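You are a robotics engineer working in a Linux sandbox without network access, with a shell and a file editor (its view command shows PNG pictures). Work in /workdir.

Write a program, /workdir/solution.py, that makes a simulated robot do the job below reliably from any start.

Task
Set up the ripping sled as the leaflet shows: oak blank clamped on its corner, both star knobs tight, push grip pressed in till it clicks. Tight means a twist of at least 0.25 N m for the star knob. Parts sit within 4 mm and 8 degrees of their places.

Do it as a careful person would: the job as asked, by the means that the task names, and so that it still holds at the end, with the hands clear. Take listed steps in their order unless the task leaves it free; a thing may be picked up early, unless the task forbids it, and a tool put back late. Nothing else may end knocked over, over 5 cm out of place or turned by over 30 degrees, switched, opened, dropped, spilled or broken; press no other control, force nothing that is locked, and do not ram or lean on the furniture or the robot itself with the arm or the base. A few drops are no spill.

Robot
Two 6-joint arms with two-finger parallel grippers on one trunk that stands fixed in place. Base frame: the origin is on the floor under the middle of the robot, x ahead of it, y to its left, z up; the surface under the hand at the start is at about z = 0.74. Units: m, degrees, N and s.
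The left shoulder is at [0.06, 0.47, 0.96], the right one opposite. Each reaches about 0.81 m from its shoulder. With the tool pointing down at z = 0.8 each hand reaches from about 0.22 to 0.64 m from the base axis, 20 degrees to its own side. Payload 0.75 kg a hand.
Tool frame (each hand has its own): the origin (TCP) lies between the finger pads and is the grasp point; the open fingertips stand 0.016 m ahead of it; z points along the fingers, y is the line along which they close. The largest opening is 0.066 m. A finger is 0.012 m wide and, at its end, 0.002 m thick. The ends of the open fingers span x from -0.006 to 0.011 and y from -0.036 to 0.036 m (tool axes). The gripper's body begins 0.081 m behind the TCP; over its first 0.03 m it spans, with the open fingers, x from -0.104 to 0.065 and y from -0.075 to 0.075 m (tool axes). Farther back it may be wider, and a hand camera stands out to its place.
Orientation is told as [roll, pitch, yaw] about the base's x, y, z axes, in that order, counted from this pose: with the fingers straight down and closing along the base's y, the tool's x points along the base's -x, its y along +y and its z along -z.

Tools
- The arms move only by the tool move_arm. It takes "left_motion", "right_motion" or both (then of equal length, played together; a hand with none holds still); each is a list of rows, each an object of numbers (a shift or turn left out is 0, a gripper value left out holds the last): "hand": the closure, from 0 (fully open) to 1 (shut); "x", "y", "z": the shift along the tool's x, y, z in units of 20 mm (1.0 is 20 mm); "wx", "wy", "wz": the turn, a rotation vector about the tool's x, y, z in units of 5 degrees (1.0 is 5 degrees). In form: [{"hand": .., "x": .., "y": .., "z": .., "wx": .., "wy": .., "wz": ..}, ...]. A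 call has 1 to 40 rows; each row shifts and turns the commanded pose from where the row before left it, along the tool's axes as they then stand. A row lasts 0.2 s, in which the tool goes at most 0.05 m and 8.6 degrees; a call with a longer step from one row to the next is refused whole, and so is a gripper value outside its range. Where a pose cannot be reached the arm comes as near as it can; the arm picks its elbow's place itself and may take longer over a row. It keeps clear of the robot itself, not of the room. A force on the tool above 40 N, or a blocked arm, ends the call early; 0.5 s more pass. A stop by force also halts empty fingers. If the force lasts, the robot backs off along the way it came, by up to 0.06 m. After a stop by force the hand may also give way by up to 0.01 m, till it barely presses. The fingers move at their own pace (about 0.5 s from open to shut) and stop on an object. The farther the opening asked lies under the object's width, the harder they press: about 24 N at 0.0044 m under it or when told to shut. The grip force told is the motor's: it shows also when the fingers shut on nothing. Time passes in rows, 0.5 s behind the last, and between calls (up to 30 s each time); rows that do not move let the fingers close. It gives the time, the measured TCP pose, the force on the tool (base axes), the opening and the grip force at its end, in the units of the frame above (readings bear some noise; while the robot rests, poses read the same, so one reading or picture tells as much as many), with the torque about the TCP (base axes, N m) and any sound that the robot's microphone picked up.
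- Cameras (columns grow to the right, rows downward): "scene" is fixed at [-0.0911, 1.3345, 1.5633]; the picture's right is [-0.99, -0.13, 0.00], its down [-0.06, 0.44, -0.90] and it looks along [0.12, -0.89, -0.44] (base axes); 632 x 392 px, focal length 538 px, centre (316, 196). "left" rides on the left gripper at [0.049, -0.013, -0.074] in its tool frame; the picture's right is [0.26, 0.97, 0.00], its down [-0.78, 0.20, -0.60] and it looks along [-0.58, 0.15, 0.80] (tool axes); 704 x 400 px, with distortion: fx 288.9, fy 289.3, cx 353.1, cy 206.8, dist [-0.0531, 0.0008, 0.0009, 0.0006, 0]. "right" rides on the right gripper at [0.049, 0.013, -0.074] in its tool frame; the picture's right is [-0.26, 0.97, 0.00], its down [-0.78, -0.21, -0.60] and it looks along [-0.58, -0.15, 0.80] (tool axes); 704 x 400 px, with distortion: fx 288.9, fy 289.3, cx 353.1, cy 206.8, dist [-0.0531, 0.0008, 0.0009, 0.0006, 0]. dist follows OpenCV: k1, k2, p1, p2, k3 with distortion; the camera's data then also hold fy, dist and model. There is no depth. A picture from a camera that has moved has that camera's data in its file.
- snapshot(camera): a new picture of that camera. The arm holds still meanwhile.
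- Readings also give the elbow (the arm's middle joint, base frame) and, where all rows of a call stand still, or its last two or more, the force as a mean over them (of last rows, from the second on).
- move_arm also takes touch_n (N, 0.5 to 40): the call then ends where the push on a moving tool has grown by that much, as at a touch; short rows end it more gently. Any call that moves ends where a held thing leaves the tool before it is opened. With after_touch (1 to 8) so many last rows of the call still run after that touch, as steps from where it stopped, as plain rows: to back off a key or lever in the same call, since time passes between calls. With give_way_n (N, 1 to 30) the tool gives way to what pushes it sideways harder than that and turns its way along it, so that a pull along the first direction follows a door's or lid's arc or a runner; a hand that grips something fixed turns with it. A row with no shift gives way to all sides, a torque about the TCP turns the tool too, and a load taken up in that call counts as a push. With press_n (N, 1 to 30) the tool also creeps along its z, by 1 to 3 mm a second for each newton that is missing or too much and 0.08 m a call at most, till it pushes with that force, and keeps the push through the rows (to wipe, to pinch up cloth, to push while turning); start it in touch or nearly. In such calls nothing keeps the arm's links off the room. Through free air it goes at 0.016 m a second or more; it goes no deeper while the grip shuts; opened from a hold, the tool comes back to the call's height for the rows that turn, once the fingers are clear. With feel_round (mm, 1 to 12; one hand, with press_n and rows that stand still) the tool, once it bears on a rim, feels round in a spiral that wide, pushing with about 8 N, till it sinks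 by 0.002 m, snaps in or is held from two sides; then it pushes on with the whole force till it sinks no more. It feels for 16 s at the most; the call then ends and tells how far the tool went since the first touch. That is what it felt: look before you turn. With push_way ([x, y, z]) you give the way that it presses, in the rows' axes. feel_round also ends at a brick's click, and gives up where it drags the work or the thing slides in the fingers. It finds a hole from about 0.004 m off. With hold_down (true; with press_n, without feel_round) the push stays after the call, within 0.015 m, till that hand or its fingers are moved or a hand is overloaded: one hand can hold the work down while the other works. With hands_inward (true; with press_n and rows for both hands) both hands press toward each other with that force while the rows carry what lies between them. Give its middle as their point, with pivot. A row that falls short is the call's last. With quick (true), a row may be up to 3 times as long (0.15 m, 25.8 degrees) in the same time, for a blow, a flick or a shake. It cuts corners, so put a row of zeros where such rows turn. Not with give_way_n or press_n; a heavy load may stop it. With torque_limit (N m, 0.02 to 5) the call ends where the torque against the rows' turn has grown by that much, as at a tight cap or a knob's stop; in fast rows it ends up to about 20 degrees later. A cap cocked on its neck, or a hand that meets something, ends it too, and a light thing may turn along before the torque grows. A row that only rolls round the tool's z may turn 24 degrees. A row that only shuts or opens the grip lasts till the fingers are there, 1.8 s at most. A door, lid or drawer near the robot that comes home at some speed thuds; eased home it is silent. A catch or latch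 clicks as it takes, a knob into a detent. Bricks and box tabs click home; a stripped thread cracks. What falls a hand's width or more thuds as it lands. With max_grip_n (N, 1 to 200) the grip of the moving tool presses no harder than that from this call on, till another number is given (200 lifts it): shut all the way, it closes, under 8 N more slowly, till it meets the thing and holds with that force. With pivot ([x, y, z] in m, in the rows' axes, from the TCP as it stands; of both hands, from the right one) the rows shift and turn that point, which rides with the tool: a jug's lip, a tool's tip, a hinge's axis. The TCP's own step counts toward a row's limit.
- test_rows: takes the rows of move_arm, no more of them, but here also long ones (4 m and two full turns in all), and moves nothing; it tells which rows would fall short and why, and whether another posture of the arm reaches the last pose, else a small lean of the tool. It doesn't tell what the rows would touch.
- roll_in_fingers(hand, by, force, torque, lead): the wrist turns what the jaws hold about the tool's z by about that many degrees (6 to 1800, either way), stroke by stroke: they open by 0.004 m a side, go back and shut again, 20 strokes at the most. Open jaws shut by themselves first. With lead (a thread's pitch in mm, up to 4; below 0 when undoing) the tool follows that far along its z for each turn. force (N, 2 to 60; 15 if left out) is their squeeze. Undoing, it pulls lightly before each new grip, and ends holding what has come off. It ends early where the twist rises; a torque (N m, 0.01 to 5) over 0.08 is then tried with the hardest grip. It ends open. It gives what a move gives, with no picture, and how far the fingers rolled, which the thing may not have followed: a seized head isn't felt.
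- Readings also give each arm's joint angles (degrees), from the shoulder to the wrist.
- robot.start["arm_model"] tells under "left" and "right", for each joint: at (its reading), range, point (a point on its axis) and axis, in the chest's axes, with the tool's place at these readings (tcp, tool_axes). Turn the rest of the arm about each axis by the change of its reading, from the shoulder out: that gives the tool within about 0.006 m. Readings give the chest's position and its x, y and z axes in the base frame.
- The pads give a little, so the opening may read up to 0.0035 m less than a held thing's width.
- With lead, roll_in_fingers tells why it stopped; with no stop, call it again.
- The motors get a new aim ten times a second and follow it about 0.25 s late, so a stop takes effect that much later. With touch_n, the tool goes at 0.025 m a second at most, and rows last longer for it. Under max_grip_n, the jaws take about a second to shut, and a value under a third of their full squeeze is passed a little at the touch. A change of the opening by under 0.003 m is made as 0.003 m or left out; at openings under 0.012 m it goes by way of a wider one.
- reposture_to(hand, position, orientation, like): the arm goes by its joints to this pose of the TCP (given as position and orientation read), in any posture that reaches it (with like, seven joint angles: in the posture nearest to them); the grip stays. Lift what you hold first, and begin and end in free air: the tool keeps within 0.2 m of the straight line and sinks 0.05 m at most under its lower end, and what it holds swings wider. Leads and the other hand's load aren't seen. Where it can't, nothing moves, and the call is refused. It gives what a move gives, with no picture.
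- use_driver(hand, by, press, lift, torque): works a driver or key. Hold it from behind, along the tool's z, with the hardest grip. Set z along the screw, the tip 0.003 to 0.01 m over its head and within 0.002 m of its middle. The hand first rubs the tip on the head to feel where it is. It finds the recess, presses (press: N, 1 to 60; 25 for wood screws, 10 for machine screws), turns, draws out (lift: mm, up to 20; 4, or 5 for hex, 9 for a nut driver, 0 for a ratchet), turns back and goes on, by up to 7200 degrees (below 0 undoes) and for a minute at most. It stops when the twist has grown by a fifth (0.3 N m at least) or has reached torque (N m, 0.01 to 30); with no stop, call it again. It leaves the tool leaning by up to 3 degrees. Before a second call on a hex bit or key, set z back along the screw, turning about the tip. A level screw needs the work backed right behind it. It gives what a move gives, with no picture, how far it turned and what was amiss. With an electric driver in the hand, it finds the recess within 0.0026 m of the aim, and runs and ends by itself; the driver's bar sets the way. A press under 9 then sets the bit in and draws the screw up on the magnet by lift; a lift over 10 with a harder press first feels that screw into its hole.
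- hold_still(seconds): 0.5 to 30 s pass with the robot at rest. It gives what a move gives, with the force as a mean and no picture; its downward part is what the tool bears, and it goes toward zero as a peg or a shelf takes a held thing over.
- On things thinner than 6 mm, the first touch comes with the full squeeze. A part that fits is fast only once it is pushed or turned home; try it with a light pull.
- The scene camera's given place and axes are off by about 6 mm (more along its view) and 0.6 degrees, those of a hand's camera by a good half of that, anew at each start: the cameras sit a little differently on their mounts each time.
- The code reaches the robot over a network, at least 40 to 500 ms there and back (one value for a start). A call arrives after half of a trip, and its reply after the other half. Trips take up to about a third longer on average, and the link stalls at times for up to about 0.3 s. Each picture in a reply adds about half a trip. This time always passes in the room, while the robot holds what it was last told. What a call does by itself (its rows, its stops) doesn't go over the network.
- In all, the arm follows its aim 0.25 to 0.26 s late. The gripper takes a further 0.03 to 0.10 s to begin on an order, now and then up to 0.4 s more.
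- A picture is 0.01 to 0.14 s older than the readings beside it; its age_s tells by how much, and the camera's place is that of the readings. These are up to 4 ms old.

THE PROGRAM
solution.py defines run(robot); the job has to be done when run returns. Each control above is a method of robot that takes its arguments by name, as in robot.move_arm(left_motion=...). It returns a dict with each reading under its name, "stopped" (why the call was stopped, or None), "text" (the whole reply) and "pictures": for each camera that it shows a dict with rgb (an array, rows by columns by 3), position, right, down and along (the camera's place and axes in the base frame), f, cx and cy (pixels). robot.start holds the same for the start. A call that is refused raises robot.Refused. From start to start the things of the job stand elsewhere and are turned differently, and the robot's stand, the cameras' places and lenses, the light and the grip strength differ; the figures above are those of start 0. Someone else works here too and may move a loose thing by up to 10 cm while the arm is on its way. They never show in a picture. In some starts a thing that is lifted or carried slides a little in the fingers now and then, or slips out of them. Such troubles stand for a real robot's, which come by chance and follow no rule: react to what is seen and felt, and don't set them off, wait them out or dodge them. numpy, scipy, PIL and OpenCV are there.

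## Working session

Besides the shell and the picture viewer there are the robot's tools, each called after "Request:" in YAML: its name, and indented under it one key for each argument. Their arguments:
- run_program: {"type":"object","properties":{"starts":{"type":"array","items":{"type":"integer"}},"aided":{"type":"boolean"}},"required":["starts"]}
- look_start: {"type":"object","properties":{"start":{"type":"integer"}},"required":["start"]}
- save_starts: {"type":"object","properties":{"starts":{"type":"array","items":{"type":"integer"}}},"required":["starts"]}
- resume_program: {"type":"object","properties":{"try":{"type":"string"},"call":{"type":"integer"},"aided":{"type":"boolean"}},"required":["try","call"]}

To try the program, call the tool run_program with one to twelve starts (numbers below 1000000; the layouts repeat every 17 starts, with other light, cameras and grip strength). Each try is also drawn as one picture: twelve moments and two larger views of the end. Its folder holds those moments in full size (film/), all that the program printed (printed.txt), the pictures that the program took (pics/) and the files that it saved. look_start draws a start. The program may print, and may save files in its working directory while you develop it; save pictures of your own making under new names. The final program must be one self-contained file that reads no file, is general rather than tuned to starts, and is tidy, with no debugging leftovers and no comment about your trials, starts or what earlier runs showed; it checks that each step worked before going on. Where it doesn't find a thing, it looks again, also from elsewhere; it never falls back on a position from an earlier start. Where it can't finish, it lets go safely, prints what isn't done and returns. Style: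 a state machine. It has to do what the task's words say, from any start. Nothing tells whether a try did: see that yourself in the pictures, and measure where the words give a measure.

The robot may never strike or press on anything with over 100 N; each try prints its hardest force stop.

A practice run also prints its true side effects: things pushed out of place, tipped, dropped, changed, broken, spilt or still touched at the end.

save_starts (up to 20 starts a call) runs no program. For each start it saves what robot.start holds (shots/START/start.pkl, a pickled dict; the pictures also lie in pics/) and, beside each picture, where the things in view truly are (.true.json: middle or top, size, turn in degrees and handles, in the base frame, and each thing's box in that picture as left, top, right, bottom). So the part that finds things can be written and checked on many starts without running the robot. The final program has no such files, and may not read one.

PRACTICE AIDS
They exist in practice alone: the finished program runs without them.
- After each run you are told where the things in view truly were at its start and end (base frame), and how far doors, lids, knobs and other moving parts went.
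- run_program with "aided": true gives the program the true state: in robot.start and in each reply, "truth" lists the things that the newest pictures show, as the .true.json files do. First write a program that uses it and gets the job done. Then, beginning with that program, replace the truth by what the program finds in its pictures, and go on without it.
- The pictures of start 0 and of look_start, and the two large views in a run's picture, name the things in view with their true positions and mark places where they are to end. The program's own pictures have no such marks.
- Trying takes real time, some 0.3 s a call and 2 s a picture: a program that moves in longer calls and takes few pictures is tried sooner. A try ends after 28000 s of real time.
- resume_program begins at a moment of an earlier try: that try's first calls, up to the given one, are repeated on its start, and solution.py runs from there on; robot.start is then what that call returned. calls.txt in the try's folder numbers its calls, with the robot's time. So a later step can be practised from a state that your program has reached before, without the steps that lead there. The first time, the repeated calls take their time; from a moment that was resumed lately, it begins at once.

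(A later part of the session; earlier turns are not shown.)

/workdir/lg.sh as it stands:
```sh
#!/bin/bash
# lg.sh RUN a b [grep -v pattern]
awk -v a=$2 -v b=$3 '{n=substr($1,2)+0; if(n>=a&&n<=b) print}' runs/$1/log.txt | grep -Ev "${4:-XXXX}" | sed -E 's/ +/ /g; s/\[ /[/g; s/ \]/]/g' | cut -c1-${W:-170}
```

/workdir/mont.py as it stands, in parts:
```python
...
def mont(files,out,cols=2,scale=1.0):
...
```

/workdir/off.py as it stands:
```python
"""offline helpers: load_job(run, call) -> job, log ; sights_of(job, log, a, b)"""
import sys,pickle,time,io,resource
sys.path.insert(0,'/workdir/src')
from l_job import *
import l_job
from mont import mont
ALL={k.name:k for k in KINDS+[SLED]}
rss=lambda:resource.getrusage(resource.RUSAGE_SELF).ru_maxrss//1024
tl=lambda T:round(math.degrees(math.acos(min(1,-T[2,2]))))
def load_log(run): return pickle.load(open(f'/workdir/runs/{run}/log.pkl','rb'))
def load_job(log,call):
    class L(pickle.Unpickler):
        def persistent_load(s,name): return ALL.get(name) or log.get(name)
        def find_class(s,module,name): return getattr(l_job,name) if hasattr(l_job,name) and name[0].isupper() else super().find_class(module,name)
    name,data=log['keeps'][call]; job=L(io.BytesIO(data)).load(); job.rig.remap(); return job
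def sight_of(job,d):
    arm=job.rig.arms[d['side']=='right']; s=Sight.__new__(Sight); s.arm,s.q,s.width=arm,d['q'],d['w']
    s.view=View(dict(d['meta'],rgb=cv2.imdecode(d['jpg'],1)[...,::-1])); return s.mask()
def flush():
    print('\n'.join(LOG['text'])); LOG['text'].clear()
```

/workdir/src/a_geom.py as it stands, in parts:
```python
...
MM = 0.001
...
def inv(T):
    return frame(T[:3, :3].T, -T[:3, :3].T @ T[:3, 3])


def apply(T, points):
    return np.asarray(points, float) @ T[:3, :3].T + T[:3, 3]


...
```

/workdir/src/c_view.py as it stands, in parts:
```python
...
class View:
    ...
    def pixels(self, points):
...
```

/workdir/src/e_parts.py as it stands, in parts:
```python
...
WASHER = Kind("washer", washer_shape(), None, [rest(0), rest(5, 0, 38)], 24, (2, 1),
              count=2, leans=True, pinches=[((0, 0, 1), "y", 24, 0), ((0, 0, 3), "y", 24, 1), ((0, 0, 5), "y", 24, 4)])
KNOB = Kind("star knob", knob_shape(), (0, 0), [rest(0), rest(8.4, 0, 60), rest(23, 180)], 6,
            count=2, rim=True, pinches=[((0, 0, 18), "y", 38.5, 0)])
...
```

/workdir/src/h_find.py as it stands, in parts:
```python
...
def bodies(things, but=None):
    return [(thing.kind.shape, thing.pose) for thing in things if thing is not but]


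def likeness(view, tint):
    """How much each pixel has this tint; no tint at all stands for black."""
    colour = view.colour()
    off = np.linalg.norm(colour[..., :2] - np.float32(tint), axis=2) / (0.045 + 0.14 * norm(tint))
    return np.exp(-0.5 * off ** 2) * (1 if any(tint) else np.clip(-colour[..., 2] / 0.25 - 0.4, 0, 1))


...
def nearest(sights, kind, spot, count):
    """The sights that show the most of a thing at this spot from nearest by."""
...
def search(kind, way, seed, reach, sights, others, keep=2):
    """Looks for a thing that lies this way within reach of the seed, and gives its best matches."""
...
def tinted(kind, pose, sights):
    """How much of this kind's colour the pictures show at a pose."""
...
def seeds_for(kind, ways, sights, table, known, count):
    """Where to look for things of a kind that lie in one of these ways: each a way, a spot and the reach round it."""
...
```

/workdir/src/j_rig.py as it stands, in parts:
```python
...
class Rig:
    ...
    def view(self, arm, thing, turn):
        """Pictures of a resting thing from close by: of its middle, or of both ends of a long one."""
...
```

```bash
cd /workdir && W=150 ./lg.sh 022_start134 1100 2800 "lower|sled |settle|behold|locate|askew|FETCH|CARRY|SET_DOWN|CHOOSE|INSERT|CHECK|TICK|entered|tight travel" | awk 'BEGIN{p=""} {print}' | awk '{n=substr($1,2)+0; if (n<1640 || n>2280) print}' | head -110; cat t3.py
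```

```text
[1106] set down [1. 0. -0.2 0.4 0. 0.2]
[1109] PLAN vee block [374.8 -49. 758.1] right tilt 0 ~ 0 pad [0. 0. 17.] cost 88.65 to [360.1 -50. 758.1]
[1115] TROUBLE the vee block isn't where it was
[1115] RECOVER t 1852
[1117] SEEK t 1855
[1124] found vee block 0.68 [375.9 -53.1 758.9] lying 2
[1124] PLAN vee block [375.9 -53.1 758.9] right tilt 30 > 60 pad [0. 0. 17.] cost 25.23 to [456.1 -97. 753.1]
[1139] grip 46.80 of 48.00 tool moved [1. -0. -0.6 0.2 0.5 -0.1]
[1144] roamed 0.63 -> 0.63 210 [-0.5 -0.7 0.3 -0. -0.1 -0.2]
[1157] SLID vee block 0.87 69 [4.3 -0.3 -1. 1.5 11. 2.] [0.66, 0.83, 0.87, 0.61]
[1157] IN [0.3 -3.2 -2.5] [10.5 -1.1 -2.2]
[1163] SEATED? vee block 0.68 218 [0.1 0.2 -0.3 0.1 0.2 0.9] free 0.72 [-0.6 -0.3 -1.3 -0.1 1.4 0.6]
[1163] DONE vee block
[1163] PLAN end stop [472.1 189.9 766.4] left tilt 0 > 0 pad [0. 0. 26.] cost 0.00 to [455.3 102.5 747.2]
[1175] grip 14.80 of 16.00 tool moved [-1.3 0.7 -0.1 -0.3 -0.7 0.2]
[1193] felt: stopped in row 3 (left hand): it sank and bears again, or is held from two sides; the commanded pose is now th
[1194] felt [1.5 -0.4 -0.9]
[1195] IN [0.8 -0.6 0.] [-1.2 -3.2 0.8]
[1201] SEATED? end stop 0.67 158 [0.8 0.2 0.1 -0.3 -0.1 1.6] free 0.70 [1.6 0.3 1.2 -0.5 -0.7 2.]
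[1201] DONE end stop
[1201] PLAN end stop [340.6 155. 766.1] right tilt 30 > 30 pad [0. 0. 26.] cost 2.30 to [456.2 -155.8 747.]
[1211] grip 28.90 of 30.00 tool moved [0.9 -0.7 0.4 0.2 0.7 -0.3]
[1223] felt: stopped in row 3 (right hand): it sank and bears again, or is held from two sides; the commanded pose is now t
[1224] felt [-2.1 -2.9 -0.9]
[1225] IN [-0.5 -2.2 0.1] [-0.4 -0.6 0.4]
[1231] SEATED? end stop 0.75 110 [-0.1 -0.6 -0. -0.4 0.4 -0.] free 0.80 [-0.7 -1.5 -0.7 -1.7 1.1 0.4]
[1231] DONE end stop
[1231] PLAN push grip [686.7 -338. 755.4] right tilt 34 > 48 pad [0. 0. 29.] cost 3.74 to [524.2 -27.2 748.3]
[1239] grip 17.90 of 18.80 tool moved [-2.1 -1.2 -0.6 0.2 -0.4 0.7]
[1256] IN [0.5 0.4 1.5] [-0.4 -0.2 -0.1]
[1262] SEATED? push grip 0.70 21 [-0.5 0.5 0. 0.1 0.2 0.] free 0.76 [1.7 -1.4 0.5 -1.5 -1.7 -0.1]
[1262] CLICK t 2091
[1269] push 4 [0.9 0.1 1.2] [3.1 3.3 10.2]
[1270] push 8 [1. -0.1 1.] [3.4 2.4 13.8]
[1271] HEARD snap
[1271] push 13 [0.5 -0.1 -0.2] [0.3 -0.1 15.6]
[1273] DONE push grip
[1273] PLAN heel post [638.7 -190.9 778.1] right tilt 18 > 18 pad [0. -0. 28.] cost 0.68 to [530.5 -97.1 748.1]
[1283] grip 20.50 of 22.00 tool moved [0.1 -0.4 -0.5 0. -0.1 -0.1]
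[1301] IN [-0.4 0. 1.4] [0.2 -0.2 0.5]
[1307] SEATED? heel post 0.52 216 [0.2 0.2 -0.2 0.1 0.2 -0.] free 0.62 [1.8 -0.8 -3.8 -0.8 -0.3 -0.]
[1307] DONE heel post
[1307] PLAN heel post [620.9 -51.9 778.5] right tilt 36 > 36 pad [0. 0. 40.] cost 4.27 to [531.2 42.8 748.2]
[1320] grip 20.80 of 22.00 tool moved [1.2 -0.2 0.1 0.2 0.1 0.6]
[1339] IN [-0.2 -0.2 -0.3] [-0. 0.7 0.3]
[1345] SEATED? heel post 0.60 214 [0.3 0.1 -0.3 0.2 0.1 0.] free 0.66 [-0.1 0.1 -3.6 0. 1.1 0.]
[1345] DONE heel post
[1345] PLAN blank [330.3 -40.7 754.9] left tilt 0 > 45 pad [0. 0. 0.] cost 2.16 to [454.7 -27.2 790.1]
[1363] grip 29.40 of 30.00 tool moved [0.1 0.6 1.9 -0.1 -0. 0.2]
[1371] witness 0.73 98 [-0.9 1.1 0.7 0.9 -2.6 -0.2] z [-1.1 1.1 -0.1]
[1376] witness 0.75 99 [-0.3 -0.2 0. 1.2 -1.5 -0.3] z [-0.2 -0.2 -0.2]
[1381] witness 0.73 129 [-1.1 -0.7 -1.5 1.1 -1.2 -0.3] z [0.2 -0.7 -1.8]
[1399] witness 0.75 120 [-1.5 1. -0.3 1.4 -2.3 -0.4] z [-0.9 1. -1.2]
[1399] IN [-0.4 -1.2 -1.] [0.1 0.8 -0.3]
[1409] SEATED? blank 0.73 441 [-0.5 0.6 0.3 -0.1 -1. 0.3] free 0.75 [-0.6 0.6 0.2 -0.2 -1.3 0.4]
[1409] DONE blank
[1409] PLAN clamp bar [372.6 300. 748.6] left tilt 12 > 12 pad [0. 0. 8.5] cost 1.37 to [497.2 42.8 811.1]
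[1418] grip 23.40 of 24.00 tool moved [-0.3 -1.1 0.2 0.1 0.3 0.1]
[1436] felt: stopped in row 3 (left hand): it sank and bears again, or is held from two sides; the commanded pose is now th
[1437] felt [0.6 -0.4 -0.8]
[1438] IN [0.9 -0.6 -0.6] [-0.1 -0.6 -0.3]
[1444] SEATED? clamp bar 0.76 229 [0.8 -0.5 -0.3 0.4 -0.3 -0.1] free 0.79 [0.5 -0.6 -2. 1.2 0.7 -0.2]
[1444] DONE clamp bar
[1444] PLAN clamp bar [639.3 64.2 747.7] left tilt 30 ~ 30 pad [-22. 0. 8.5] cost 12.38 to [350. -104. 740.1]
[1453] grip 23.40 of 24.00 tool moved [0. 0.3 1.2 -0. -0.5 -0.4]
[1460] set down [2.8 1.7 -0.4 0.5 -0.6 0.2]
[1463] PLAN clamp bar [351.6 -102.7 748.1] right tilt 0 > 0 pad [0. 0. 8.5] cost 0.66 to [496.4 -97.9 811.1]
[1475] grip 23.40 of 24.00 tool moved [0.2 0.4 0.1 0. 0. -0.3]
[1495] IN [-0.3 -0.5 0.5] [-0.7 0.3 0.]
[1501] SEATED? clamp bar 0.73 231 [-0. -0.4 -0.3 0.3 -0.2 0.5] free 0.76 [-0.5 -0.5 -1.6 -0.4 0.3 0.6]
[1501] DONE clamp bar
[1501] PLAN washer [374.2 -311.8 754.2] right tilt 4 > 6 pad [0. 0. 3.] cost 0.06 to [496.2 -97. 827.1]
[1510] grip 22.10 of 24.00 tool moved [1. 0.1 1. 0.5 0.1 0.]
[1515] roamed 0.64 -> 0.64 154 [-0.1 0. 0.2 0. -0.1 -0.1]
[1523] roamed 0.62 -> 0.62 151 [0.3 0. 0.1 0. -0.1 -0.1]
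[1523] IN [0.2 -0.3 3.] [0.1 -0.3 0.3]
[1529] SEATED? washer 0.96 94 [0.5 0.2 0. 0. 0. -0.] free 0.97 [1.1 -0.1 1.8 -0.6 -0.9 0.3]
[1529] DONE washer
[1529] PLAN washer [323.1 -310.5 754.3] right tilt 29 > 30 pad [0. 0. 3.] cost 2.83 to [496.8 42.8 827.1]
[1540] grip 21.30 of 24.00 tool moved [0.3 0.9 -1.4 0. 0.4 0.2]
[1542] HEARD thud
[1542] TROUBLE stopped in row 11 (right hand): the held thing left the tool; the commanded pose is now the measured one
[1542] RECOVER t 2500
[1544] SEEK t 2502
[1551] found washer 0.78 [419. -346.2 742.1] lying 0
[1551] TROUBLE the washer isn't where it was
[1551] RECOVER t 2512
[1553] SEEK t 2520
[1560] found washer 0.88 [418.8 -346.1 742.5] lying 0
[1560] PLAN washer [418.8 -346.1 742.5] right tilt 1 ~ 0 pad [0. 0. 5.] cost 65.78 to [350. 0. 740.1]
[1569] grip 21.30 of 24.00 tool moved [1.3 0.5 0.5 0. 0.4 -0.2]
[1576] set down [0.2 2.8 -0.7 0.4 -0. 0.3]
[1579] PLAN washer [350.9 2.6 742.1] left tilt 0 ~ 0 pad [0. 0. 5.] cost 66.13 to [350. 0. 740.1]
[1589] grip 21.30 of 24.00 tool moved [-0.4 1.6 -0.2 -0.1 0.1 -0.2]
[1599] set down [1. -2.2 -0.3 0.1 -0.4 0.]
[1602] PLAN washer [350.4 -2.4 742.1] left tilt 0 ~ 0 pad [0. 0. 5.] cost 68.13 to [350. 0. 740.1]
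[1612] grip 21.30 of 24.00 tool moved [0.1 -0. 0. -0.1 0.2 -0.]
[1619] set down [1.8 -0.9 -0.7 -0. -0. 0.1]
[1622] PLAN washer [351.5 -1.3 742.1] left tilt 0 ~ 0 pad [0. 0. 5.] cost 70.13 to [350. 0. 740.1]
[1633] grip 21.30 of 24.00 tool moved [0.3 0.3 0.1 -0.1 0.6 0.1]
[2284] grip 21.30 of 24.00 tool moved [-0.5 2. 0.6 -0.1 -0.1 -0.1]
[2291] set down [1.2 -1.5 -0. -0.1 -0.1 0.]
[2294] PLAN washer [350.8 -1.8 742.1] left tilt 0 ~ 0 pad [0. 0. 5.] cost 130.13 to [350. 0. 740.1]
[2310] grip 21.30 of 24.00 tool moved [1.3 -0.4 -0. -0.1 0.4 -0.]
[2319] set down [1.6 -1.1 -0.5 -0.5 -0.7 -0.2]
[2322] PLAN washer [351.2 -1.4 742.1] left tilt 0 ~ 0 pad [0. 0. 5.] cost 132.13 to [350. 0. 740.1]
[2325] TROUBLE the washer isn't where it was
[2325] RECOVER t 3582
[2327] SEEK t 3588
[2335] found washer 0.90 [350.9 -2.2 743.4] lying 0
"""t3.py world[/seed] ...   world = N or RUN:call"""
from off import *
class R:
    def __init__(s,n): s.start=pickle.load(open(f'shots/{n}/start.pkl','rb'))
def world(name):
    if ':' in name:
        run,call=name.split(':'); log=load_log(run); job=load_job(log,int(call) if call else sorted(log['keeps'])[1]); job.foreman.prospects={}; return job
    n=int(name); W=pickle.load(open(f'v/world{n}.pkl','rb')); job=Job(R(n)); rig=job.rig; rig.things=things=[Thing(ALL[k],p) for k,p in W['things']]; rig.sled=things[0]
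    rig.clutter=W['H']*~(footprints(things,.74,.012)&(W['H']<.03)); fp=footprints(things,.74,.008); hull=np.zeros(fp.shape,np.uint8); cv2.fillConvexPoly(hull,cv2.convexHull(np.argwhere(fp)[:,::-1].astype(np.int32)),1)
    rig.bare=(W['bare']|footprints(things[1:],.74,.012))&(cv2.dilate(hull,np.ones((13,13)))>0); return job
def disturb(rig,t,rng):
    sp=rig.chart([t])
    for _ in range(100):
        a=rng.uniform(0,6.28); d=rng.uniform(.04,.1); m=shift(*t.middle); P=shift(d*math.cos(a),d*math.sin(a))@m@frame(rot_z(rng.uniform(-.6,.6)))@inv(m)@t.pose
        c=apply(P,t.kind.middle); r,cc=Space.cells(apply(P,t.kind.cloud))
        if cv2.dilate(sp.heights,np.ones((9,9)))[r,cc].max()<1e-3 and .27<c[0]<.73 and min(norm(c-a.shoulder) for a in rig.arms)<.79:
            t.place(P); rig.clutter[footprints([t],rig.table,.015)]=0; return c
def simulate(arg):
    name,_,seed=arg.partition('/'); job=world(name); rig=job.rig; t0=time.time(); txt=''; F=job.foreman; rng=np.random.default_rng(int(seed or 0)); when=[]
    if seed:
        far=[t for t in rig.things[1:] if t.kind.pinches and t.kind is not WASHER and t.middle[0]>.5]; when=[far[i] for i in rng.permutation(len(far))[:2]]
    for it in range(45):
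        seats=job.open_seats()
        if not seats: break
        if not F.loose(seats[0].kind): txt+=' none'; seats[0].done=True; continue
        p=F.rescue(); tag='!' if p else ''
        p=p or F.deliver(seats)
        if not p: p=F.unblock(F.loose(seats[0].kind)); tag='U'
        if not p:
            t=F.loose(seats[0].kind)[0]; txt+=f' NOPLAN-{seats[0].kind.name[-4:]}{(t.middle[:2]/MM).round()}y{heading(t.pose[:3,0])/DEG:.0f}'; t.place(rig.sled.pose@seats[0].pose); seats[0].thing=t; seats[0].done=True; continue
        if p.thing in when:
            when.remove(p.thing); c=disturb(rig,p.thing,rng); F.prospects.pop(p.thing,None); txt+=f" <{p.thing.kind.name.split()[-1][:2]}>"; continue
        if not seed or p.cost>9 or tag: txt+=f" {tag}{p.thing.kind.name.split()[-1][:2]}:{p.hold.arm.side[0].upper()}{tl(p.thing.pose@p.hold.grasp)}{'>' if p.seat else '~'}{tl(p.target@p.hold.shut)}({p.cost:.0f})"
        p.thing.place(p.target)
        if p.seat:
            p.seat.thing=p.thing; p.seat.done=True
            if p.seat.kind is KNOB and not seed:
                h,a=F.planner(p.thing).stroke(p.seat); txt+=f"[{h.arm.side[0]}{tl(h.grasp)}x{a/DEG:.0f}({h.cost:.0f})]"
    else: txt+=' ENDLESS'
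    print(arg,f'{time.time()-t0:.0f}s',txt,flush=True)
if __name__=='__main__':
    for a in sys.argv[1:]: simulate(a)
```

```bash
cd /workdir && for s in 127 131 132 133 135; do echo == $s; grep -nE "TROUBLE|NOT IN|SLID" runs/022_start$s/log.txt | sed -E 's/ +/ /g' | cut -c1-150; done; cat src/z_dev.py; cat off.py; cat show.py
```

```text
== 127
75:[102] TROUBLE the vee block isn't in its seat
372:[494] TROUBLE the clamp bar isn't where it was
385:[517] SLID clamp bar 0.79 113 [11.6 -0.1 7.2 -1.1 -4.4 0.9] [0.54, 0.79, 0.72, 0.73]
461:[602] NOT IN [ 1.1 0.9 11.1] [ 0.2 0.8 -0.5]
641:[915] TROUBLE a star knob isn't to be found
651:[933] TROUBLE the star knob isn't where it was
657:[982] TROUBLE the star knob isn't where it was
== 131
331:[418] TROUBLE the clamp bar isn't where it was
344:[441] SLID clamp bar 0.82 204 [ 5.6 0.3 5.7 2.1 -0. 0.7] [0.61, 0.69, 0.82, 0.69]
404:[514] TROUBLE the fingers missed the washer
426:[544] NOT IN [0.4 0.4 9.8] [ 0.7 -0.4 -0. ]
== 132
60:[72] SLID clamp bar 0.81 163 [ 6.7 -0.1 6.4 0. 3.2 1.4] [0.59, 0.8, 0.81, 0.8]
117:[149] TROUBLE the fingers missed the vee block
124:[154] TROUBLE the vee block isn't where it was
233:[301] TROUBLE the fingers missed the push grip
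318:[405] NOT IN [-1.1 0.4 10.4] [-0.6 0.4 0.1]
333:[427] NOT IN [0.4 1. 9.7] [-0.8 0.7 -0.3]
346:[450] SLID heel post 0.63 193 [16. -0.9 8.7 0.6 5.9 0.4] [0.14, 0.63, 0.6, 0.4]
348:[450] NOT IN [16.3 7.1 6.5] [-1.5 5.1 0.3]
375:[487] TROUBLE the heel post isn't where it was
503:[669] SLID clamp bar 0.78 238 [-0.6 0.3 2.1 0.1 1.7 -0.4] [0.62, 0.62, 0.65, 0.78]
== 133
59:[70] TROUBLE stopped in row 7 (left hand): the held thing left the tool; the commanded pose is now the measured one
104:[123] TROUBLE the spot on the table isn't free
376:[471] NOT IN [-0.2 0.4 11.7] [ 0.1 -10.1 0.9]
== 135
380:[489] TROUBLE the clamp bar isn't where it was
import pickle, io, time, traceback, os  #dev
ALL = {kind.name: kind for kind in KINDS + [SLED]}  #dev
RESUME = None  #dev
class Saver(pickle.Pickler):  #dev
    def persistent_id(self, o):  #dev
        if isinstance(o, Kind): return o.name  #dev
        if isinstance(o, (Space, Trouble, Sight)): return "none"  #dev
        if isinstance(o, dict) and "pictures" in o: return "reply"  #dev
        if o is LOG["robot"]: return "robot"  #dev
        if o is LOG.get("clutter") or o is LOG.get("bare"): return "clutter" if o is LOG["clutter"] else "bare"  #dev
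class Loader(pickle.Unpickler):  #dev
    def persistent_load(self, name): return ALL.get(name) or LOG.get(name)  #dev
    def find_class(self, module, name): return globals()[name] if name in globals() and name[0].isupper() else super().find_class(module, name)  #dev
def flat(o):  #dev
    return type(o).__name__, o.__dict__  #dev
def rebuild(name):  #dev
    return globals()[name].__new__(globals()[name])  #dev
def keep(job, state):  #dev
    import sys, types  #dev
    module = sys.modules.setdefault(Job.__module__, types.ModuleType(Job.__module__)); module.__dict__.update({k: v for k, v in globals().items() if isinstance(v, type)})  #dev
    LOG["clutter"], LOG["bare"] = job.rig.clutter, job.rig.bare  #dev
    f = io.BytesIO(); Saver(f).dump(job); LOG.setdefault("keeps", {})[LOG["count"]] = (state.__name__, f.getvalue())  #dev
def tell_plan(plan):  #dev
    tilt = lambda T: round(math.degrees(math.acos(min(1, -T[2, 2]))))  #dev
    say("PLAN", plan.thing.kind.name, plan.thing.middle / MM, plan.hold.arm.side, "tilt", tilt(plan.thing.pose @ plan.hold.grasp), ">" if plan.seat else "~", tilt(plan.target @ plan.hold.grasp), "pad", apply(plan.hold.grasp, PAD) / MM, "cost", float(plan.cost), "to", plan.target[:3, 3] / MM)  #dev
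def debug(robot):  #dev
    LOG["robot"], LOG["reply"] = robot, robot.start; t0 = time.process_time()  #dev
    if not RESUME:  #dev
        job = Job(robot); state = job.survey  #dev
    else:  #dev
        old = pickle.load(open(f"/workdir/runs/{RESUME[0]}/log.pkl", "rb")); LOG.update(clutter=old["clutter"], bare=old["bare"], count=RESUME[1])  #dev
        name, data = old["keeps"][RESUME[1]]; job = Loader(io.BytesIO(data)).load(); job.rig.remap(); state = getattr(job, RESUME[2] if len(RESUME) > 2 else name)  #dev
    try:  #dev
        job.run(state)  #dev
    except Exception:  #dev
        say("CRASH", traceback.format_exc())  #dev
    finally:  #dev
        say("END cpu", round(time.process_time() - t0), "t", round(LOG.get("clock", 0)))  #dev
        del LOG["robot"], LOG["reply"]; pickle.dump(LOG, open("log.pkl", "wb")); open("log.txt", "w").write("\n".join(LOG["text"]) + "\n")  #dev
        print("\n".join(line[:150] for line in LOG["text"] if any(w in line for w in ("TROUBLE", "END", "NOT IN", "REFUSED", "SLID", "TWIST")) ) + "".join(line[-700:] for line in LOG["text"] if "CRASH" in line))  #dev
"""offline helpers: load_job(run, call) -> job, log ; sights_of(job, log, a, b)"""
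import sys,pickle,time,io,resource
sys.path.insert(0,'/workdir/src')
from l_job import *
import l_job
from mont import mont
ALL={k.name:k for k in KINDS+[SLED]}
rss=lambda:resource.getrusage(resource.RUSAGE_SELF).ru_maxrss//1024
tl=lambda T:round(math.degrees(math.acos(min(1,-T[2,2]))))
def load_log(run): return pickle.load(open(f'/workdir/runs/{run}/log.pkl','rb'))
def load_job(log,call):
    class L(pickle.Unpickler):
        def persistent_load(s,name): return ALL.get(name) or log.get(name)
        def find_class(s,module,name): return getattr(l_job,name) if hasattr(l_job,name) and name[0].isupper() else super().find_class(module,name)
    name,data=log['keeps'][call]; job=L(io.BytesIO(data)).load(); job.rig.remap(); return job
def sight_of(job,d):
    arm=job.rig.arms[d['side']=='right']; s=Sight.__new__(Sight); s.arm,s.q,s.width=arm,d['q'],d['w']
    s.view=View(dict(d['meta'],rgb=cv2.imdecode(d['jpg'],1)[...,::-1])); return s.mask()
def flush():
    print('\n'.join(LOG['text'])); LOG['text'].clear()
"""show.py RUN n1,n2,tag,... [cols] [scale] [crop]"""
from dev import *
from e_parts import *
K={k.name:k for k in KINDS+[SLED]}
log=pickle.load(open('runs/'+sys.argv[1]+'/log.pkl','rb'))
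tags=sys.argv[2].split(','); ims=[]; first=min(c['n'] for c in log['calls']+log['pics'])-1
import glob
for d in log['pics']:
    if d['tag'] in tags or str(d['n']) in tags:
        if 'jpg' in d: bgr=cv2.imdecode(d['jpg'],1)
        else:
            import json
            f=min(glob.glob(f"runs/{sys.argv[1]}/pics/*_{d['side']}.json"),key=lambda f:norm(np.array(json.load(open(f))['position'])-d['meta']['position'])); bgr=cv2.imread(f[:-4]+'png')
        v=View(dict(d['meta'],rgb=bgr[...,::-1])); v.free=free_pixels(v,d['seat'],d['w'])
        im=draw(v,[(K[k].shape,inv(d['cam'])@P) for k,P in d['items']] if 'raw' not in tags else [],float(sys.argv[4]) if len(sys.argv)>4 else 1,.65,eval(sys.argv[5]) if len(sys.argv)>5 else (100,0,604,300))
        cv2.putText(im,f"{d['n']} {d['tag']}",(5,18),0,.6,(0,0,255),2); ims.append(im)
mont(ims,'v/a.png',int(sys.argv[3]) if len(sys.argv)>3 else 3)
```

```bash
cd /workdir && W=150 ./lg.sh 022_start127 60 112 "lower|sled " ; echo; W=150 ./lg.sh 022_start127 486 520 "lower|sled "
```

```text
[60] found rack 0.77 [528.5 -255.3 749.8] lying 0
[60] found washer rail 0.61 [355.4 -256. 746.3] lying 0
[60] found blank 0.73 [331.3 44.1 755.2] lying 0
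[60] found clamp bar 0.82 [652.3 129.9 749.3] lying 0
[60] found clamp bar 0.82 [548.1 274. 748.5] lying 0
[60] found vee block 0.77 [435.7 415.6 756.5] lying 0
[60] found vee block 0.75 [314.1 272.7 755.7] lying 0
[60] found end stop 0.76 [368.8 330.7 767.1] lying 0
[60] found end stop 0.76 [572.8 369.2 766.6] lying 0
[60] found heel post 0.71 [606.6 -186.6 778.9] lying 0
[60] found heel post 0.68 [663.3 -211.7 778.9] lying 0
[60] found push grip 0.70 [501.3 -301.3 760.3] lying 0
[60] found star knob 0.76 [381.3 -175. 753.] lying 0
[60] found washer 0.84 [327.4 -256.1 755.] lying 0
[60] found washer 0.82 [386.2 -256.5 755.1] lying 0
[60] CHOOSE t 109
[60] PLAN vee block [314.1 272.7 755.7] left tilt 0 > 0 pad [0. 0. 15.] cost 0.41 to [463.5 99.7 753.6]
[60] FETCH t 109
[64] locate vee block 0.81 248 [-0.1 0.6 -0.5 -0. -0. -0.2]
[67] locate vee block 0.76 496 [-0.1 -0.2 -0.3 0. -0. 0.]
[74] settled [-0.5 0.3 -0.6 -0.1 -0. 0.] 6
[75] grip 35.10 of 36.00 tool moved [0.6 -0. -0.5 0.1 0.1 -0.1]
[76] CARRY t 166
[78] behold vee block 0.81 197 [0.5 0.1 -0.1 -0.2 0. -0.1] [0.81, 0.81, 0.81, 0.46]
[78] INSERT t 169
[80] behold vee block 0.76 197 [0. -0. -0.1 0.3 0.1 0.2] [0.76, 0.76, 0.54, 0.46]
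[89] settled [-0.9 -0.3 0.2 -0. -0.1 0.] 8
[90] entered [2. -0.1 -0.3]
[96] behold vee block 0.77 168 [-0.1 -0. -0.4 0.4 9.5 -0.] [0.77, 0.77, 0.71, 0.6]
[96] IN [-0.1 -0.4 3.4] [0.4 -10. -0.4]
[99] CHECK t 196
[102] SEATED? vee block 0.35 248 [-0.9 -0.3 0.4 -0.2 -0.1 -0.2] free 0.79 [2.6 0.1 3.7 0.4 -10. -0.2]
[102] TROUBLE the vee block isn't in its seat
[102] RECOVER t 199
[104] CHOOSE t 202
[104] PLAN vee block [463.7 99.8 772.] left tilt 10 > 0 pad [0. 0. 15.] cost 0.72 to [463.8 99.8 753.6]
[104] FETCH t 202
[107] askew 0.00 0.78 [-0.1 -0.1 0. -0. -0.1 -0.]
[107] locate vee block 0.78 248 [-0.1 -0.1 0. -0. -0.1 -0.]
[110] askew 0.00 0.78 [0.2 -0.1 0.4 -0.1 -0.1 0.]
[110] locate vee block 0.78 496 [0.2 -0.1 0.4 -0.1 -0.1 0.]

[488] SEATED? clamp bar 0.80 173 [-1. 0.5 -0.3 0. 0.3 -0.] free 0.81 [-0.6 0.5 -1.2 0.1 0. -0.]
[488] TICK t 824
[488] DONE clamp bar
[488] CHOOSE t 824
[488] PLAN clamp bar [652.3 129.9 749.3] left tilt 43 > 43 pad [-21.6 -0.4 12.] cost 16.94 to [506.8 -39.8 811.7]
[488] FETCH t 824
[491] locate clamp bar 0.85 289 [0.2 -0.5 -0.5 -0.1 0. 0.3]
[491] CHOOSE t 832
[491] PLAN clamp bar [651.8 130. 748.1] left tilt 31 ~ 31 pad [17.4 -0.4 12.] cost 20.55 to [350. -79. 740.6]
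[491] FETCH t 832
[494] locate clamp bar 0.87 273 [0.1 0.6 -0.6 0.1 -0. 0.1]
[494] CHOOSE t 842
[494] TROUBLE the clamp bar isn't where it was
[494] RECOVER t 842
[496] CHOOSE t 846
[496] SEEK t 846
[503] found clamp bar 0.77 [652.5 129.9 749.1] lying 0
[503] CHOOSE t 859
[503] PLAN clamp bar [652.5 129.9 749.1] left tilt 37 > 37 pad [-21.6 -0.4 12.] cost 17.26 to [506.8 -39.8 811.7]
[503] FETCH t 859
[506] locate clamp bar 0.84 288 [0.4 -0.7 -0.3 -0.1 0. -0.]
[509] locate clamp bar 0.73 491 [0.1 0.1 -0.4 -0.2 0. 0.1]
[512] settled [-0.6 0.4 -0.9 0.3 0.4 0.3] 2
[513] grip 24.10 of 24.00 tool moved [2.3 -2.3 -1.9 0.4 0.3 0.6]
[514] CARRY t 886
[517] SLID clamp bar 0.79 113 [11.6 -0.1 7.2 -1.1 -4.4 0.9] [0.54, 0.79, 0.72, 0.73]
[517] PLAN clamp bar [512.3 -39.8 858.9] left tilt 36 > 41 pad [-34.8 -0.5 12.8] cost 1.93 to [506.4 -39.9 811.7]
[517] CARRY t 898
[519] behold clamp bar 0.83 114 [-0.2 0. 0.4 -0.1 0.5 -0.1] [0.83, 0.83, 0.85, 0.81]
[519] INSERT t 900
```

```bash
cd /workdir && W=150 ./lg.sh 022_start127 880 1030 "lower|sled |orbit|settled"; ls runs/022_start127; cat runs/022_start127/printed.txt | tail -30 | cut -c1-200
```

```text
[915] TROUBLE a star knob isn't to be found
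[915] RECOVER t 1629
[917] CHOOSE t 1638
[917] SEEK t 1638
[929] found star knob 0.46 [534.5 430.3 753.8] lying 1
[929] CHOOSE t 1674
[929] PLAN star knob [534.5 430.3 753.8] left tilt 24 > 36 pad [0. 0. 18.] cost 2.42 to [504.3 99.9 829.1]
[929] FETCH t 1674
[933] askew 0.19 0.25 [8.8 -1.1 2. 0.7 -1.3 3.1]
[933] locate star knob 0.25 229 [8.8 -1.1 2. 0.7 -1.3 3.1]
[933] TROUBLE the star knob isn't where it was
[933] RECOVER t 1687
[935] CHOOSE t 1690
[935] SEEK t 1690
[982] found star knob 0.54 [419.1 -96.6 755.] lying 1
[982] CHOOSE t 1797
[982] TROUBLE the star knob isn't where it was
[982] RECOVER t 1797
[984] CHOOSE t 1813
[984] SEEK t 1813
[1013] found star knob 0.70 [333.6 -311.4 751.7] lying 0
[1013] CHOOSE t 1882
[1013] PLAN star knob [333.6 -311.4 751.7] right tilt 0 ~ 0 pad [0. 0. 18.] cost 2.08 to [350. 0. 740.6]
[1013] FETCH t 1882
[1016] locate star knob 0.80 204 [-0. 0.5 -0. -0. -0. -0.]
[1019] locate star knob 0.78 408 [-0.1 -0.1 -0.3 -0. -0. -0.]
[1021] grip 36.80 of 38.50 tool moved [1.3 -0.2 0.9 0.2 0.3 -0.2]
[1022] CARRY t 1904
[1024] behold star knob 0.76 181 [1. -0. -0. 0.1 1.3 0.1] [0.76, 0.76, 0.76, 0.76]
[1024] SET_DOWN t 1908
[1028] set down [1.8 1.4 -0.3 -0.2 0.2 -0.4]
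calls.txt
film
film.png
log.pkl
log.txt
pics
printed.txt
solution.py
The sled is set up.
[102] TROUBLE the vee block isn't in its seat
[494] TROUBLE the clamp bar isn't where it was
[517]    SLID clamp bar 0.79 113 [11.6 -0.1  7.2 -1.1 -4.4  0.9] [0.54, 0.79, 0.72, 0.73]
[602]    NOT IN [ 1.1  0.9 11.1] [ 0.2  0.8 -0.5]
[864]    TWIST 0.52 after 9.09 in all 2209.15
[915] TROUBLE a star knob isn't to be found
[933] TROUBLE the star knob isn't where it was
[982] TROUBLE the star knob isn't where it was
[1228]    TWIST 0.08 after 50.46 in all 1911.17
[1282]    TWIST 0.44 after 47.41 in all 2261.77
[1303]    TWIST 0.50 after 12.87 in all 2222.02
[1307] END cpu 239 t 2404
```

```bash
cd /workdir && cat t13.py; cat src/c_view.py
```

```text
from off import *
for run in sys.argv[1:]:
    log=load_log(run); n=sorted(log['keeps'])[1]; job=load_job(log,n); rig=job.rig; old=rig.things[1:]; rig.things=rig.things[:1]
    sights=[sight_of(job,d) for d in log['pics'] if d['n']<=n]; was=[l for l in log['text'] if 'found' in l]; del log; t0=time.process_time()
    rig.take_stock(sights); new=list(LOG['text']); LOG['text'].clear(); rig.map_table(sights)
    print(run,len(old),len(rig.things)-1,'rss',rss(),'cpu',round(time.process_time()-t0), 'max dist',max(min(norm(t.middle-o.middle) for o in old if o.kind is t.kind) for t in rig.things[1:])/MM)
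    print(' '.join(l.split('found')[1].split('[')[0].split()[-1] for l in was[:16])); print(' '.join(l.split('found')[1].split('[')[0].split()[-1] for l in new))
from b_shape import *


# ---------------------------------------------------------------- pictures

class View:
    """One picture of a hand camera, with its lens and the pixels that the fingers leave free."""

    BINS = 8

    def __init__(self, picture):
        self.focal = np.array([picture["f"], picture.get("fy", picture["f"])], float)
        self.centre = np.array([picture["cx"], picture["cy"]], float)
        self.dist = np.array(picture.get("dist", np.zeros(5)), float)
        self.rgb = np.asarray(picture["rgb"], np.uint8)
        self.free = np.ones(self.rgb.shape[:2], np.uint8)
        self.fields, self.colours = {}, None

    @functools.lru_cache(8)
    def image(self):
        return cv2.GaussianBlur(self.rgb.astype(np.float32), (0, 0), 0.6)

    def pixels(self, points):
        z = np.maximum(points[..., 2], 1e-4)
        x, y = points[..., 0] / z, points[..., 1] / z
        r2 = np.minimum(x * x + y * y, 4.0)
        k1, k2, p1, p2, k3 = self.dist
        gain = 1 + r2 * (k1 + r2 * (k2 + r2 * k3))
        bent = [x * gain + 2 * p1 * x * y + p2 * (r2 + 2 * x * x), y * gain + p1 * (r2 + 2 * y * y) + 2 * p2 * x * y]
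        return np.stack(bent, -1) * self.focal + self.centre

    def rays(self, pixels):
        K = np.array([[self.focal[0], 0, self.centre[0]], [0, self.focal[1], self.centre[1]], [0, 0, 1]])
        flat = cv2.undistortPointsIter(np.asarray(pixels, float).reshape(-1, 1, 2), K, self.dist, None, None,
                                       (3, 30, 1e-9))[:, 0]
        return np.c_[flat, np.ones(len(flat))]

    def cell(self, pixels):
        """Rows and columns of the pixels, and whether they lie in the free part of the picture."""
        height, width = self.free.shape
        col, row = np.rint(np.clip(pixels[..., 0], 0, width - 1)), np.rint(np.clip(pixels[..., 1], 0, height - 1))
        col, row = col.astype(int), row.astype(int)
        return row, col, (col > 1) & (col < width - 2) & (row > 1) & (row < height - 2) & (self.free[row, col] > 0)

    def shows(self, pixels):
        return self.cell(pixels)[2]

    def edges(self):
        """How clear an edge each pixel lies on, and the direction of its normal."""
        smooth = cv2.GaussianBlur(self.image(), (0, 0), 0.8)
        level = 0.03 * smooth.mean(2) + 2
        gx, gy = cv2.Sobel(smooth, -1, 1, 0, scale=1 / 8), cv2.Sobel(smooth, -1, 0, 1, scale=1 / 8)
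        xx, xy, yy = (gx * gx).mean(2), (gx * gy).mean(2), (gy * gy).mean(2)
        power = (xx + yy) / level ** 2
        return power / (power + 1) * cv2.erode(self.free, np.ones((3, 3), np.uint8)), 0.5 * np.arctan2(2 * xy, xx - yy)

    def field(self, blur):
        """For each direction of the normal, how near every other pixel lies to a clear edge."""
        if blur not in self.fields:
            clear, angle = self.edges()
            disc = cv2.getStructuringElement(cv2.MORPH_ELLIPSE, (2 * (blur // 2) + 1,) * 2)
            layers = (np.float32(clear * np.cos(angle - k * math.pi / self.BINS) ** 12) for k in range(self.BINS))
            self.fields[blur] = np.uint8([255 * cv2.GaussianBlur(cv2.dilate(layer, disc), (0, 0), blur / 3)[::2, ::2]
                                          for layer in layers])
        return self.fields[blur]

    def colour(self):
        """Log red and log blue against green, less the grey table's, and log brightness less that around."""
        if self.colours is None:
            logs = np.log(cv2.GaussianBlur(self.image(), (0, 0), 1.0) + 8)
            tint, level = logs[..., ::2] - logs[..., 1:2], logs.mean(2)
            grey = tint[(self.free > 0) & (level > 4.2) & (np.abs(tint[..., 0]) < 0.16)
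                        & (tint[..., 1] - tint[..., 0] > -0.2)]
            white = np.median(grey, axis=0) if len(grey) > 2000 else 0.02
            around = cv2.medianBlur(np.uint8(np.where(self.free > 0, level, 4.8) * 40), 91) / 40
            self.colours = np.dstack([tint - white, level - around]).astype(np.float16)
        return self.colours.astype(np.float32)


def scan(view, shape, pose, motions, blur, most=160):
    """Scores the shape at pose @ motion for many small motions at once."""
    points, tangents = shape.outlines(inv(pose)[:3, 3])
    every = max(1, len(points) // most)
    points, tangents = points[::every], tangents[::every]
    poses = pose @ np.asarray(motions)
    turn = poses[:, :3, :3].transpose(0, 2, 1)
    seen = points @ turn + poses[:, None, :3, 3]
    at = view.pixels(seen)
    along = view.pixels(seen + 1e-4 * tangents @ turn) - at
    bins = np.rint(np.arctan2(along[..., 0], -along[..., 1]) * view.BINS / math.pi).astype(int) % view.BINS
    row, col, shown = view.cell(at)
    shown &= seen[..., 2] > 0.02
    return (view.field(blur)[bins, row // 2, col // 2] * shown).sum(1) / (255 * (shown.sum(1) + 0.1 * len(points) + 1e-9))


def peaks(scores, motions, count, apart):
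    """The best motions that differ from each other by more than so many metres."""
    marks = np.asarray(motions)[:, :3] @ np.array([[0.03, 0, 0, 1], [0, 0.03, 0, 1]]).T
    scores, best = np.array(scores), []
    while len(best) < count and scores.max() > 0:
        k = int(scores.argmax())
        best.append(motions[k])
        scores[np.abs(marks - marks[k]).max((1, 2)) < apart] = 0
    return best


def probe(view, shape, pose, reach, others):
    """Looks across the shape's outlines for edges: their offsets, their clearness, and how a motion shifts them."""
    points, tangents = shape.outlines(inv(pose)[:3, 3])
    seen = apply(pose, points)
    at = view.pixels(seen)
    ok = view.shows(at) & (seen[:, 2] > 0.02)
    for other, other_pose in others:
        back = inv(other_pose)
        ok[ok] = ~other.hides(apply(back, seen[ok]), back[:3, 3])
    if not ok.any():
        return np.zeros((0, 6)), np.zeros((0, 1)), np.zeros((0, 1))
    points, tangents, seen, at = points[ok], tangents[ok], seen[ok], at[ok]
    along = unit(view.pixels(seen + 1e-4 * tangents @ pose[:3, :3].T) - at)
    across = np.c_[along[:, 1], -along[:, 0]]
    rate = np.stack([((view.pixels(seen + 1e-5 * pose[:3, k]) - at) * across).sum(1) / 1e-5 for k in range(3)], 1)
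    step = 0.5 if reach < 5 else 1.0
    offsets = np.arange(-reach - 1.0, reach + 1.01, step)
    line = at[:, None] + offsets[None, :, None] * across[:, None]
    profile = sum(cv2.remap(view.image(), (line + side * along[:, None]).astype(np.float32), None, cv2.INTER_CUBIC,
                            borderMode=cv2.BORDER_REPLICATE) for side in (-1, 0, 1)) / 3
    slope = np.linalg.norm(profile[:, 2:] - profile[:, :-2], axis=2) / (2 * step * math.sqrt(3))
    slope *= view.shows(line[:, 1:-1])
    before, here, after = slope[:, :-2], slope[:, 1:-1], slope[:, 2:]
    peak = (here > before) & (here >= after) & (before > 0) & (after > 0)
    found = offsets[2:-2] + peak * step * 0.5 * (before - after) / np.minimum(before - 2 * here + after, -1e-6)
    power = (peak * here / (0.03 * profile[:, 2:-2].mean(2) + 2)) ** 2
    return np.c_[rate, np.cross(points, rate)], found, power / (1 + power)


class Match:
    """A shape laid over the edges of one picture or more: its pose, what they tell of it, and how well it fits."""

    def __init__(self, pose, info, score, count):
        self.pose, self.info, self.score, self.count = pose, info, score, count

    @property
    def merit(self):
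        return self.score * self.count / (self.count + 15)

    @property
    def evidence(self):
        """How many more of its points lie on edges than would by chance."""
        return self.count * (self.score - 0.35)


def fit(sights, shape, prior, cov, widths=(4, 2, 1.2, 0.8), start=None):
    """Fits the shape's pose to sights, each a view, its camera's pose and the (shape, pose) pairs in the way."""
    pose = prior if start is None else start
    stiffness = np.linalg.inv(cov)
    for width in widths:
        probes = []
        for view, camera, others in sights:
            back = inv(camera)
            probes.append(probe(view, shape, back @ pose, max(3, round(2.5 * width)),
                                [(other, back @ where) for other, where in others]))
        probes = [p for p in probes if len(p[0])]
        if not probes:
            return Match(prior, np.zeros((6, 6)), 0.0, 0)
        rate, found, clear = (np.vstack(part) for part in zip(*probes))
        step, pull = np.zeros(6), stiffness @ gap(pose, prior)
        for _ in range(5):
            weights = clear * np.exp(-0.5 * ((found - (rate @ step)[:, None]) / width) ** 2)
            total = weights.sum(1)
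            trust = total / (total + 0.3) / (3 * width ** 2)
            info = rate.T @ (rate * trust[:, None])
            step = np.linalg.solve(info + stiffness, rate.T @ (trust * (weights * found).sum(1) / (total + 1e-9)) + pull)
        pose = pose @ nudge(step)
    return Match(pose, info, float(weights.max(1).mean()), len(rate))
```

View /workdir/runs/022_start127/film.png

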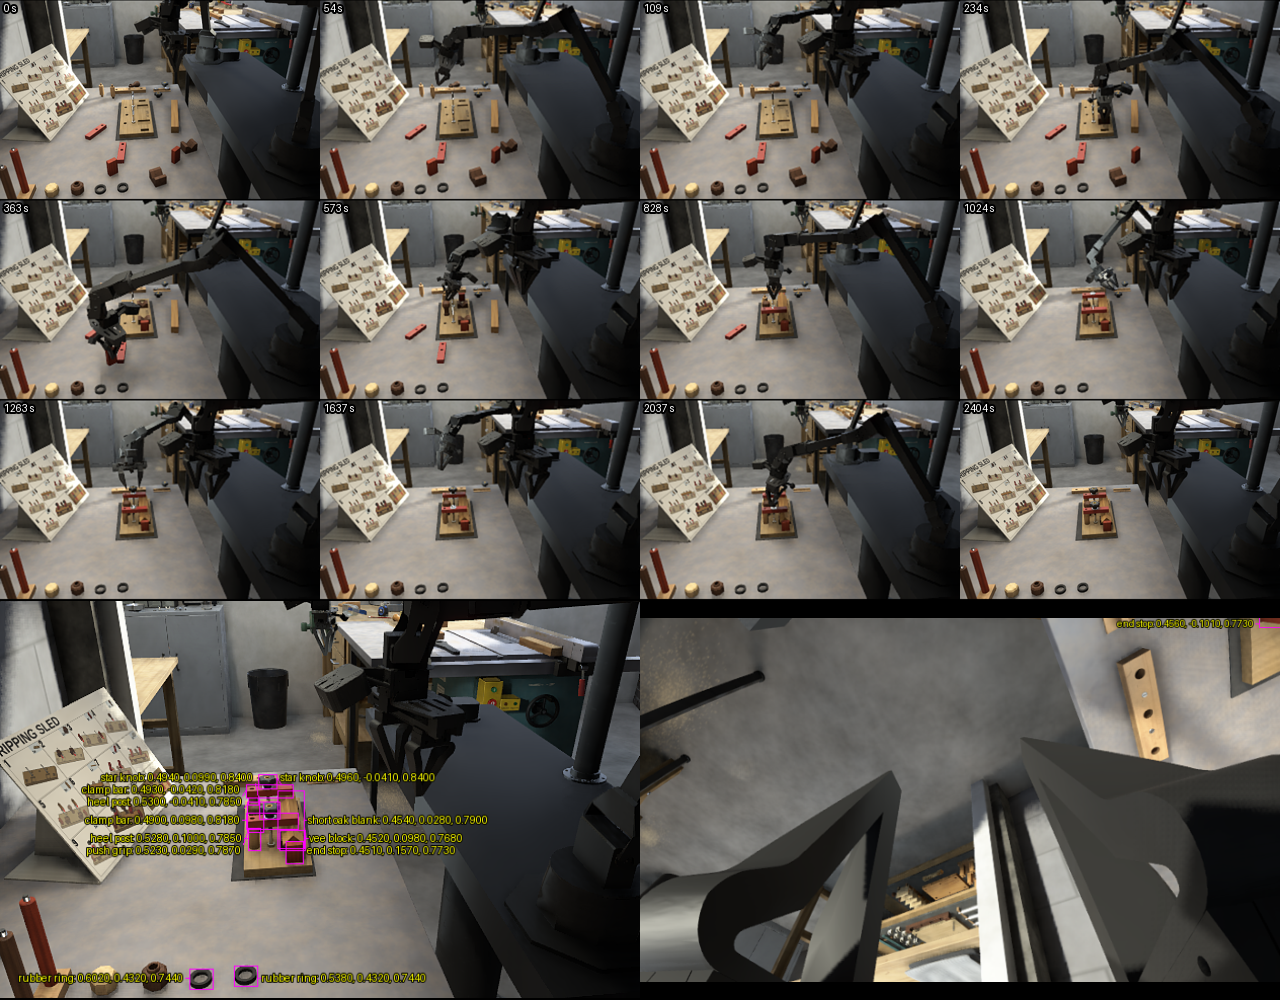

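```bash
cd /workdir && cat > t17.py <<'E'
from off import *
from dev import draw
run=sys.argv[1]; log=load_log(run); n=sorted(log['keeps'])[1]; job=load_job(log,n); rig=job.rig
sights=[sight_of(job,d) for d in log['pics'] if d['n']<=n]
known=[t for t in rig.things if t.kind not in (KNOB,WASHER)]
seeds=seeds_for(KNOB,KNOB.rests[:1],sights,rig.table,known,2)
for way,seed,reach in seeds:
    ms=search(KNOB,way,seed,reach,sights,bodies(known))
    print(seed[:2,3]/MM,[(round(m.merit,2),m.count,round(tinted(KNOB,m.pose,sights),2)) for m in ms])
spot=np.array(eval(sys.argv[2]))*MM
ims=[]
for s in nearest(sights,KNOB,spot,6):
    u,v=s.view.pixels(apply(inv(s.camera),spot)).astype(int); im=np.pad(s.view.rgb[...,::-1],((60,60),(60,60),(0,0)))[v:v+120,u:u+120]
    lk=np.pad(likeness(s.view,KNOB.tint)*s.view.free,60)[v:v+120,u:u+120]
    ims+=[cv2.resize(im,None,fx=2,fy=2),cv2.resize(np.uint8(np.dstack([lk]*3)*255),None,fx=2,fy=2)]
mont(ims,'v/a.png',6)
E
./py t17.py 022_start127 "(333.6,-311.4,751)"
```

```text
[532.5 497.5] [(0.31, 1432, np.float32(0.86)), (0.34, 1441, np.float32(0.79))]
[535.  427.5] [(0.3, 1296, np.float32(0.72)), (0.31, 1289, np.float32(0.72))]
[532.5 565. ] [(0.33, 1421, np.float32(0.86)), (0.31, 1443, np.float32(0.86))]
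[ 380. -155.] [(0.75, 1185, np.float32(0.33)), (0.75, 1189, np.float32(0.33))]
[597.5 565. ] [(0.31, 1442, np.float32(0.63)), (0.33, 1433, np.float32(0.62))]
[597.5 497.5] [(0.33, 1383, np.float32(0.67)), (0.31, 1384, np.float32(0.7))]
[600.  432.5] [(0.32, 1014, np.float32(0.68)), (0.32, 973, np.float32(0.69))]
[ 477.5 -290. ] [(0.21, 908, np.float32(0.45)), (0.22, 886, np.float32(0.45))]
[ 380. -180.] [(0.77, 1307, np.float32(0.32)), (0.77, 1306, np.float32(0.33))]
[ 125. -285.] [(0.09, 491, np.float32(0.72)), (0.11, 491, np.float32(0.65))]
[420.   37.5] [(0.18, 1064, np.float32(0.22)), (0.21, 1052, np.float32(0.13))]
[420. 160.] [(0.19, 1019, np.float32(0.17)), (0.17, 1067, np.float32(0.19))]
[ 422.5 -100. ] [(0.16, 1002, np.float32(0.23)), (0.18, 997, np.float32(0.18))]
```

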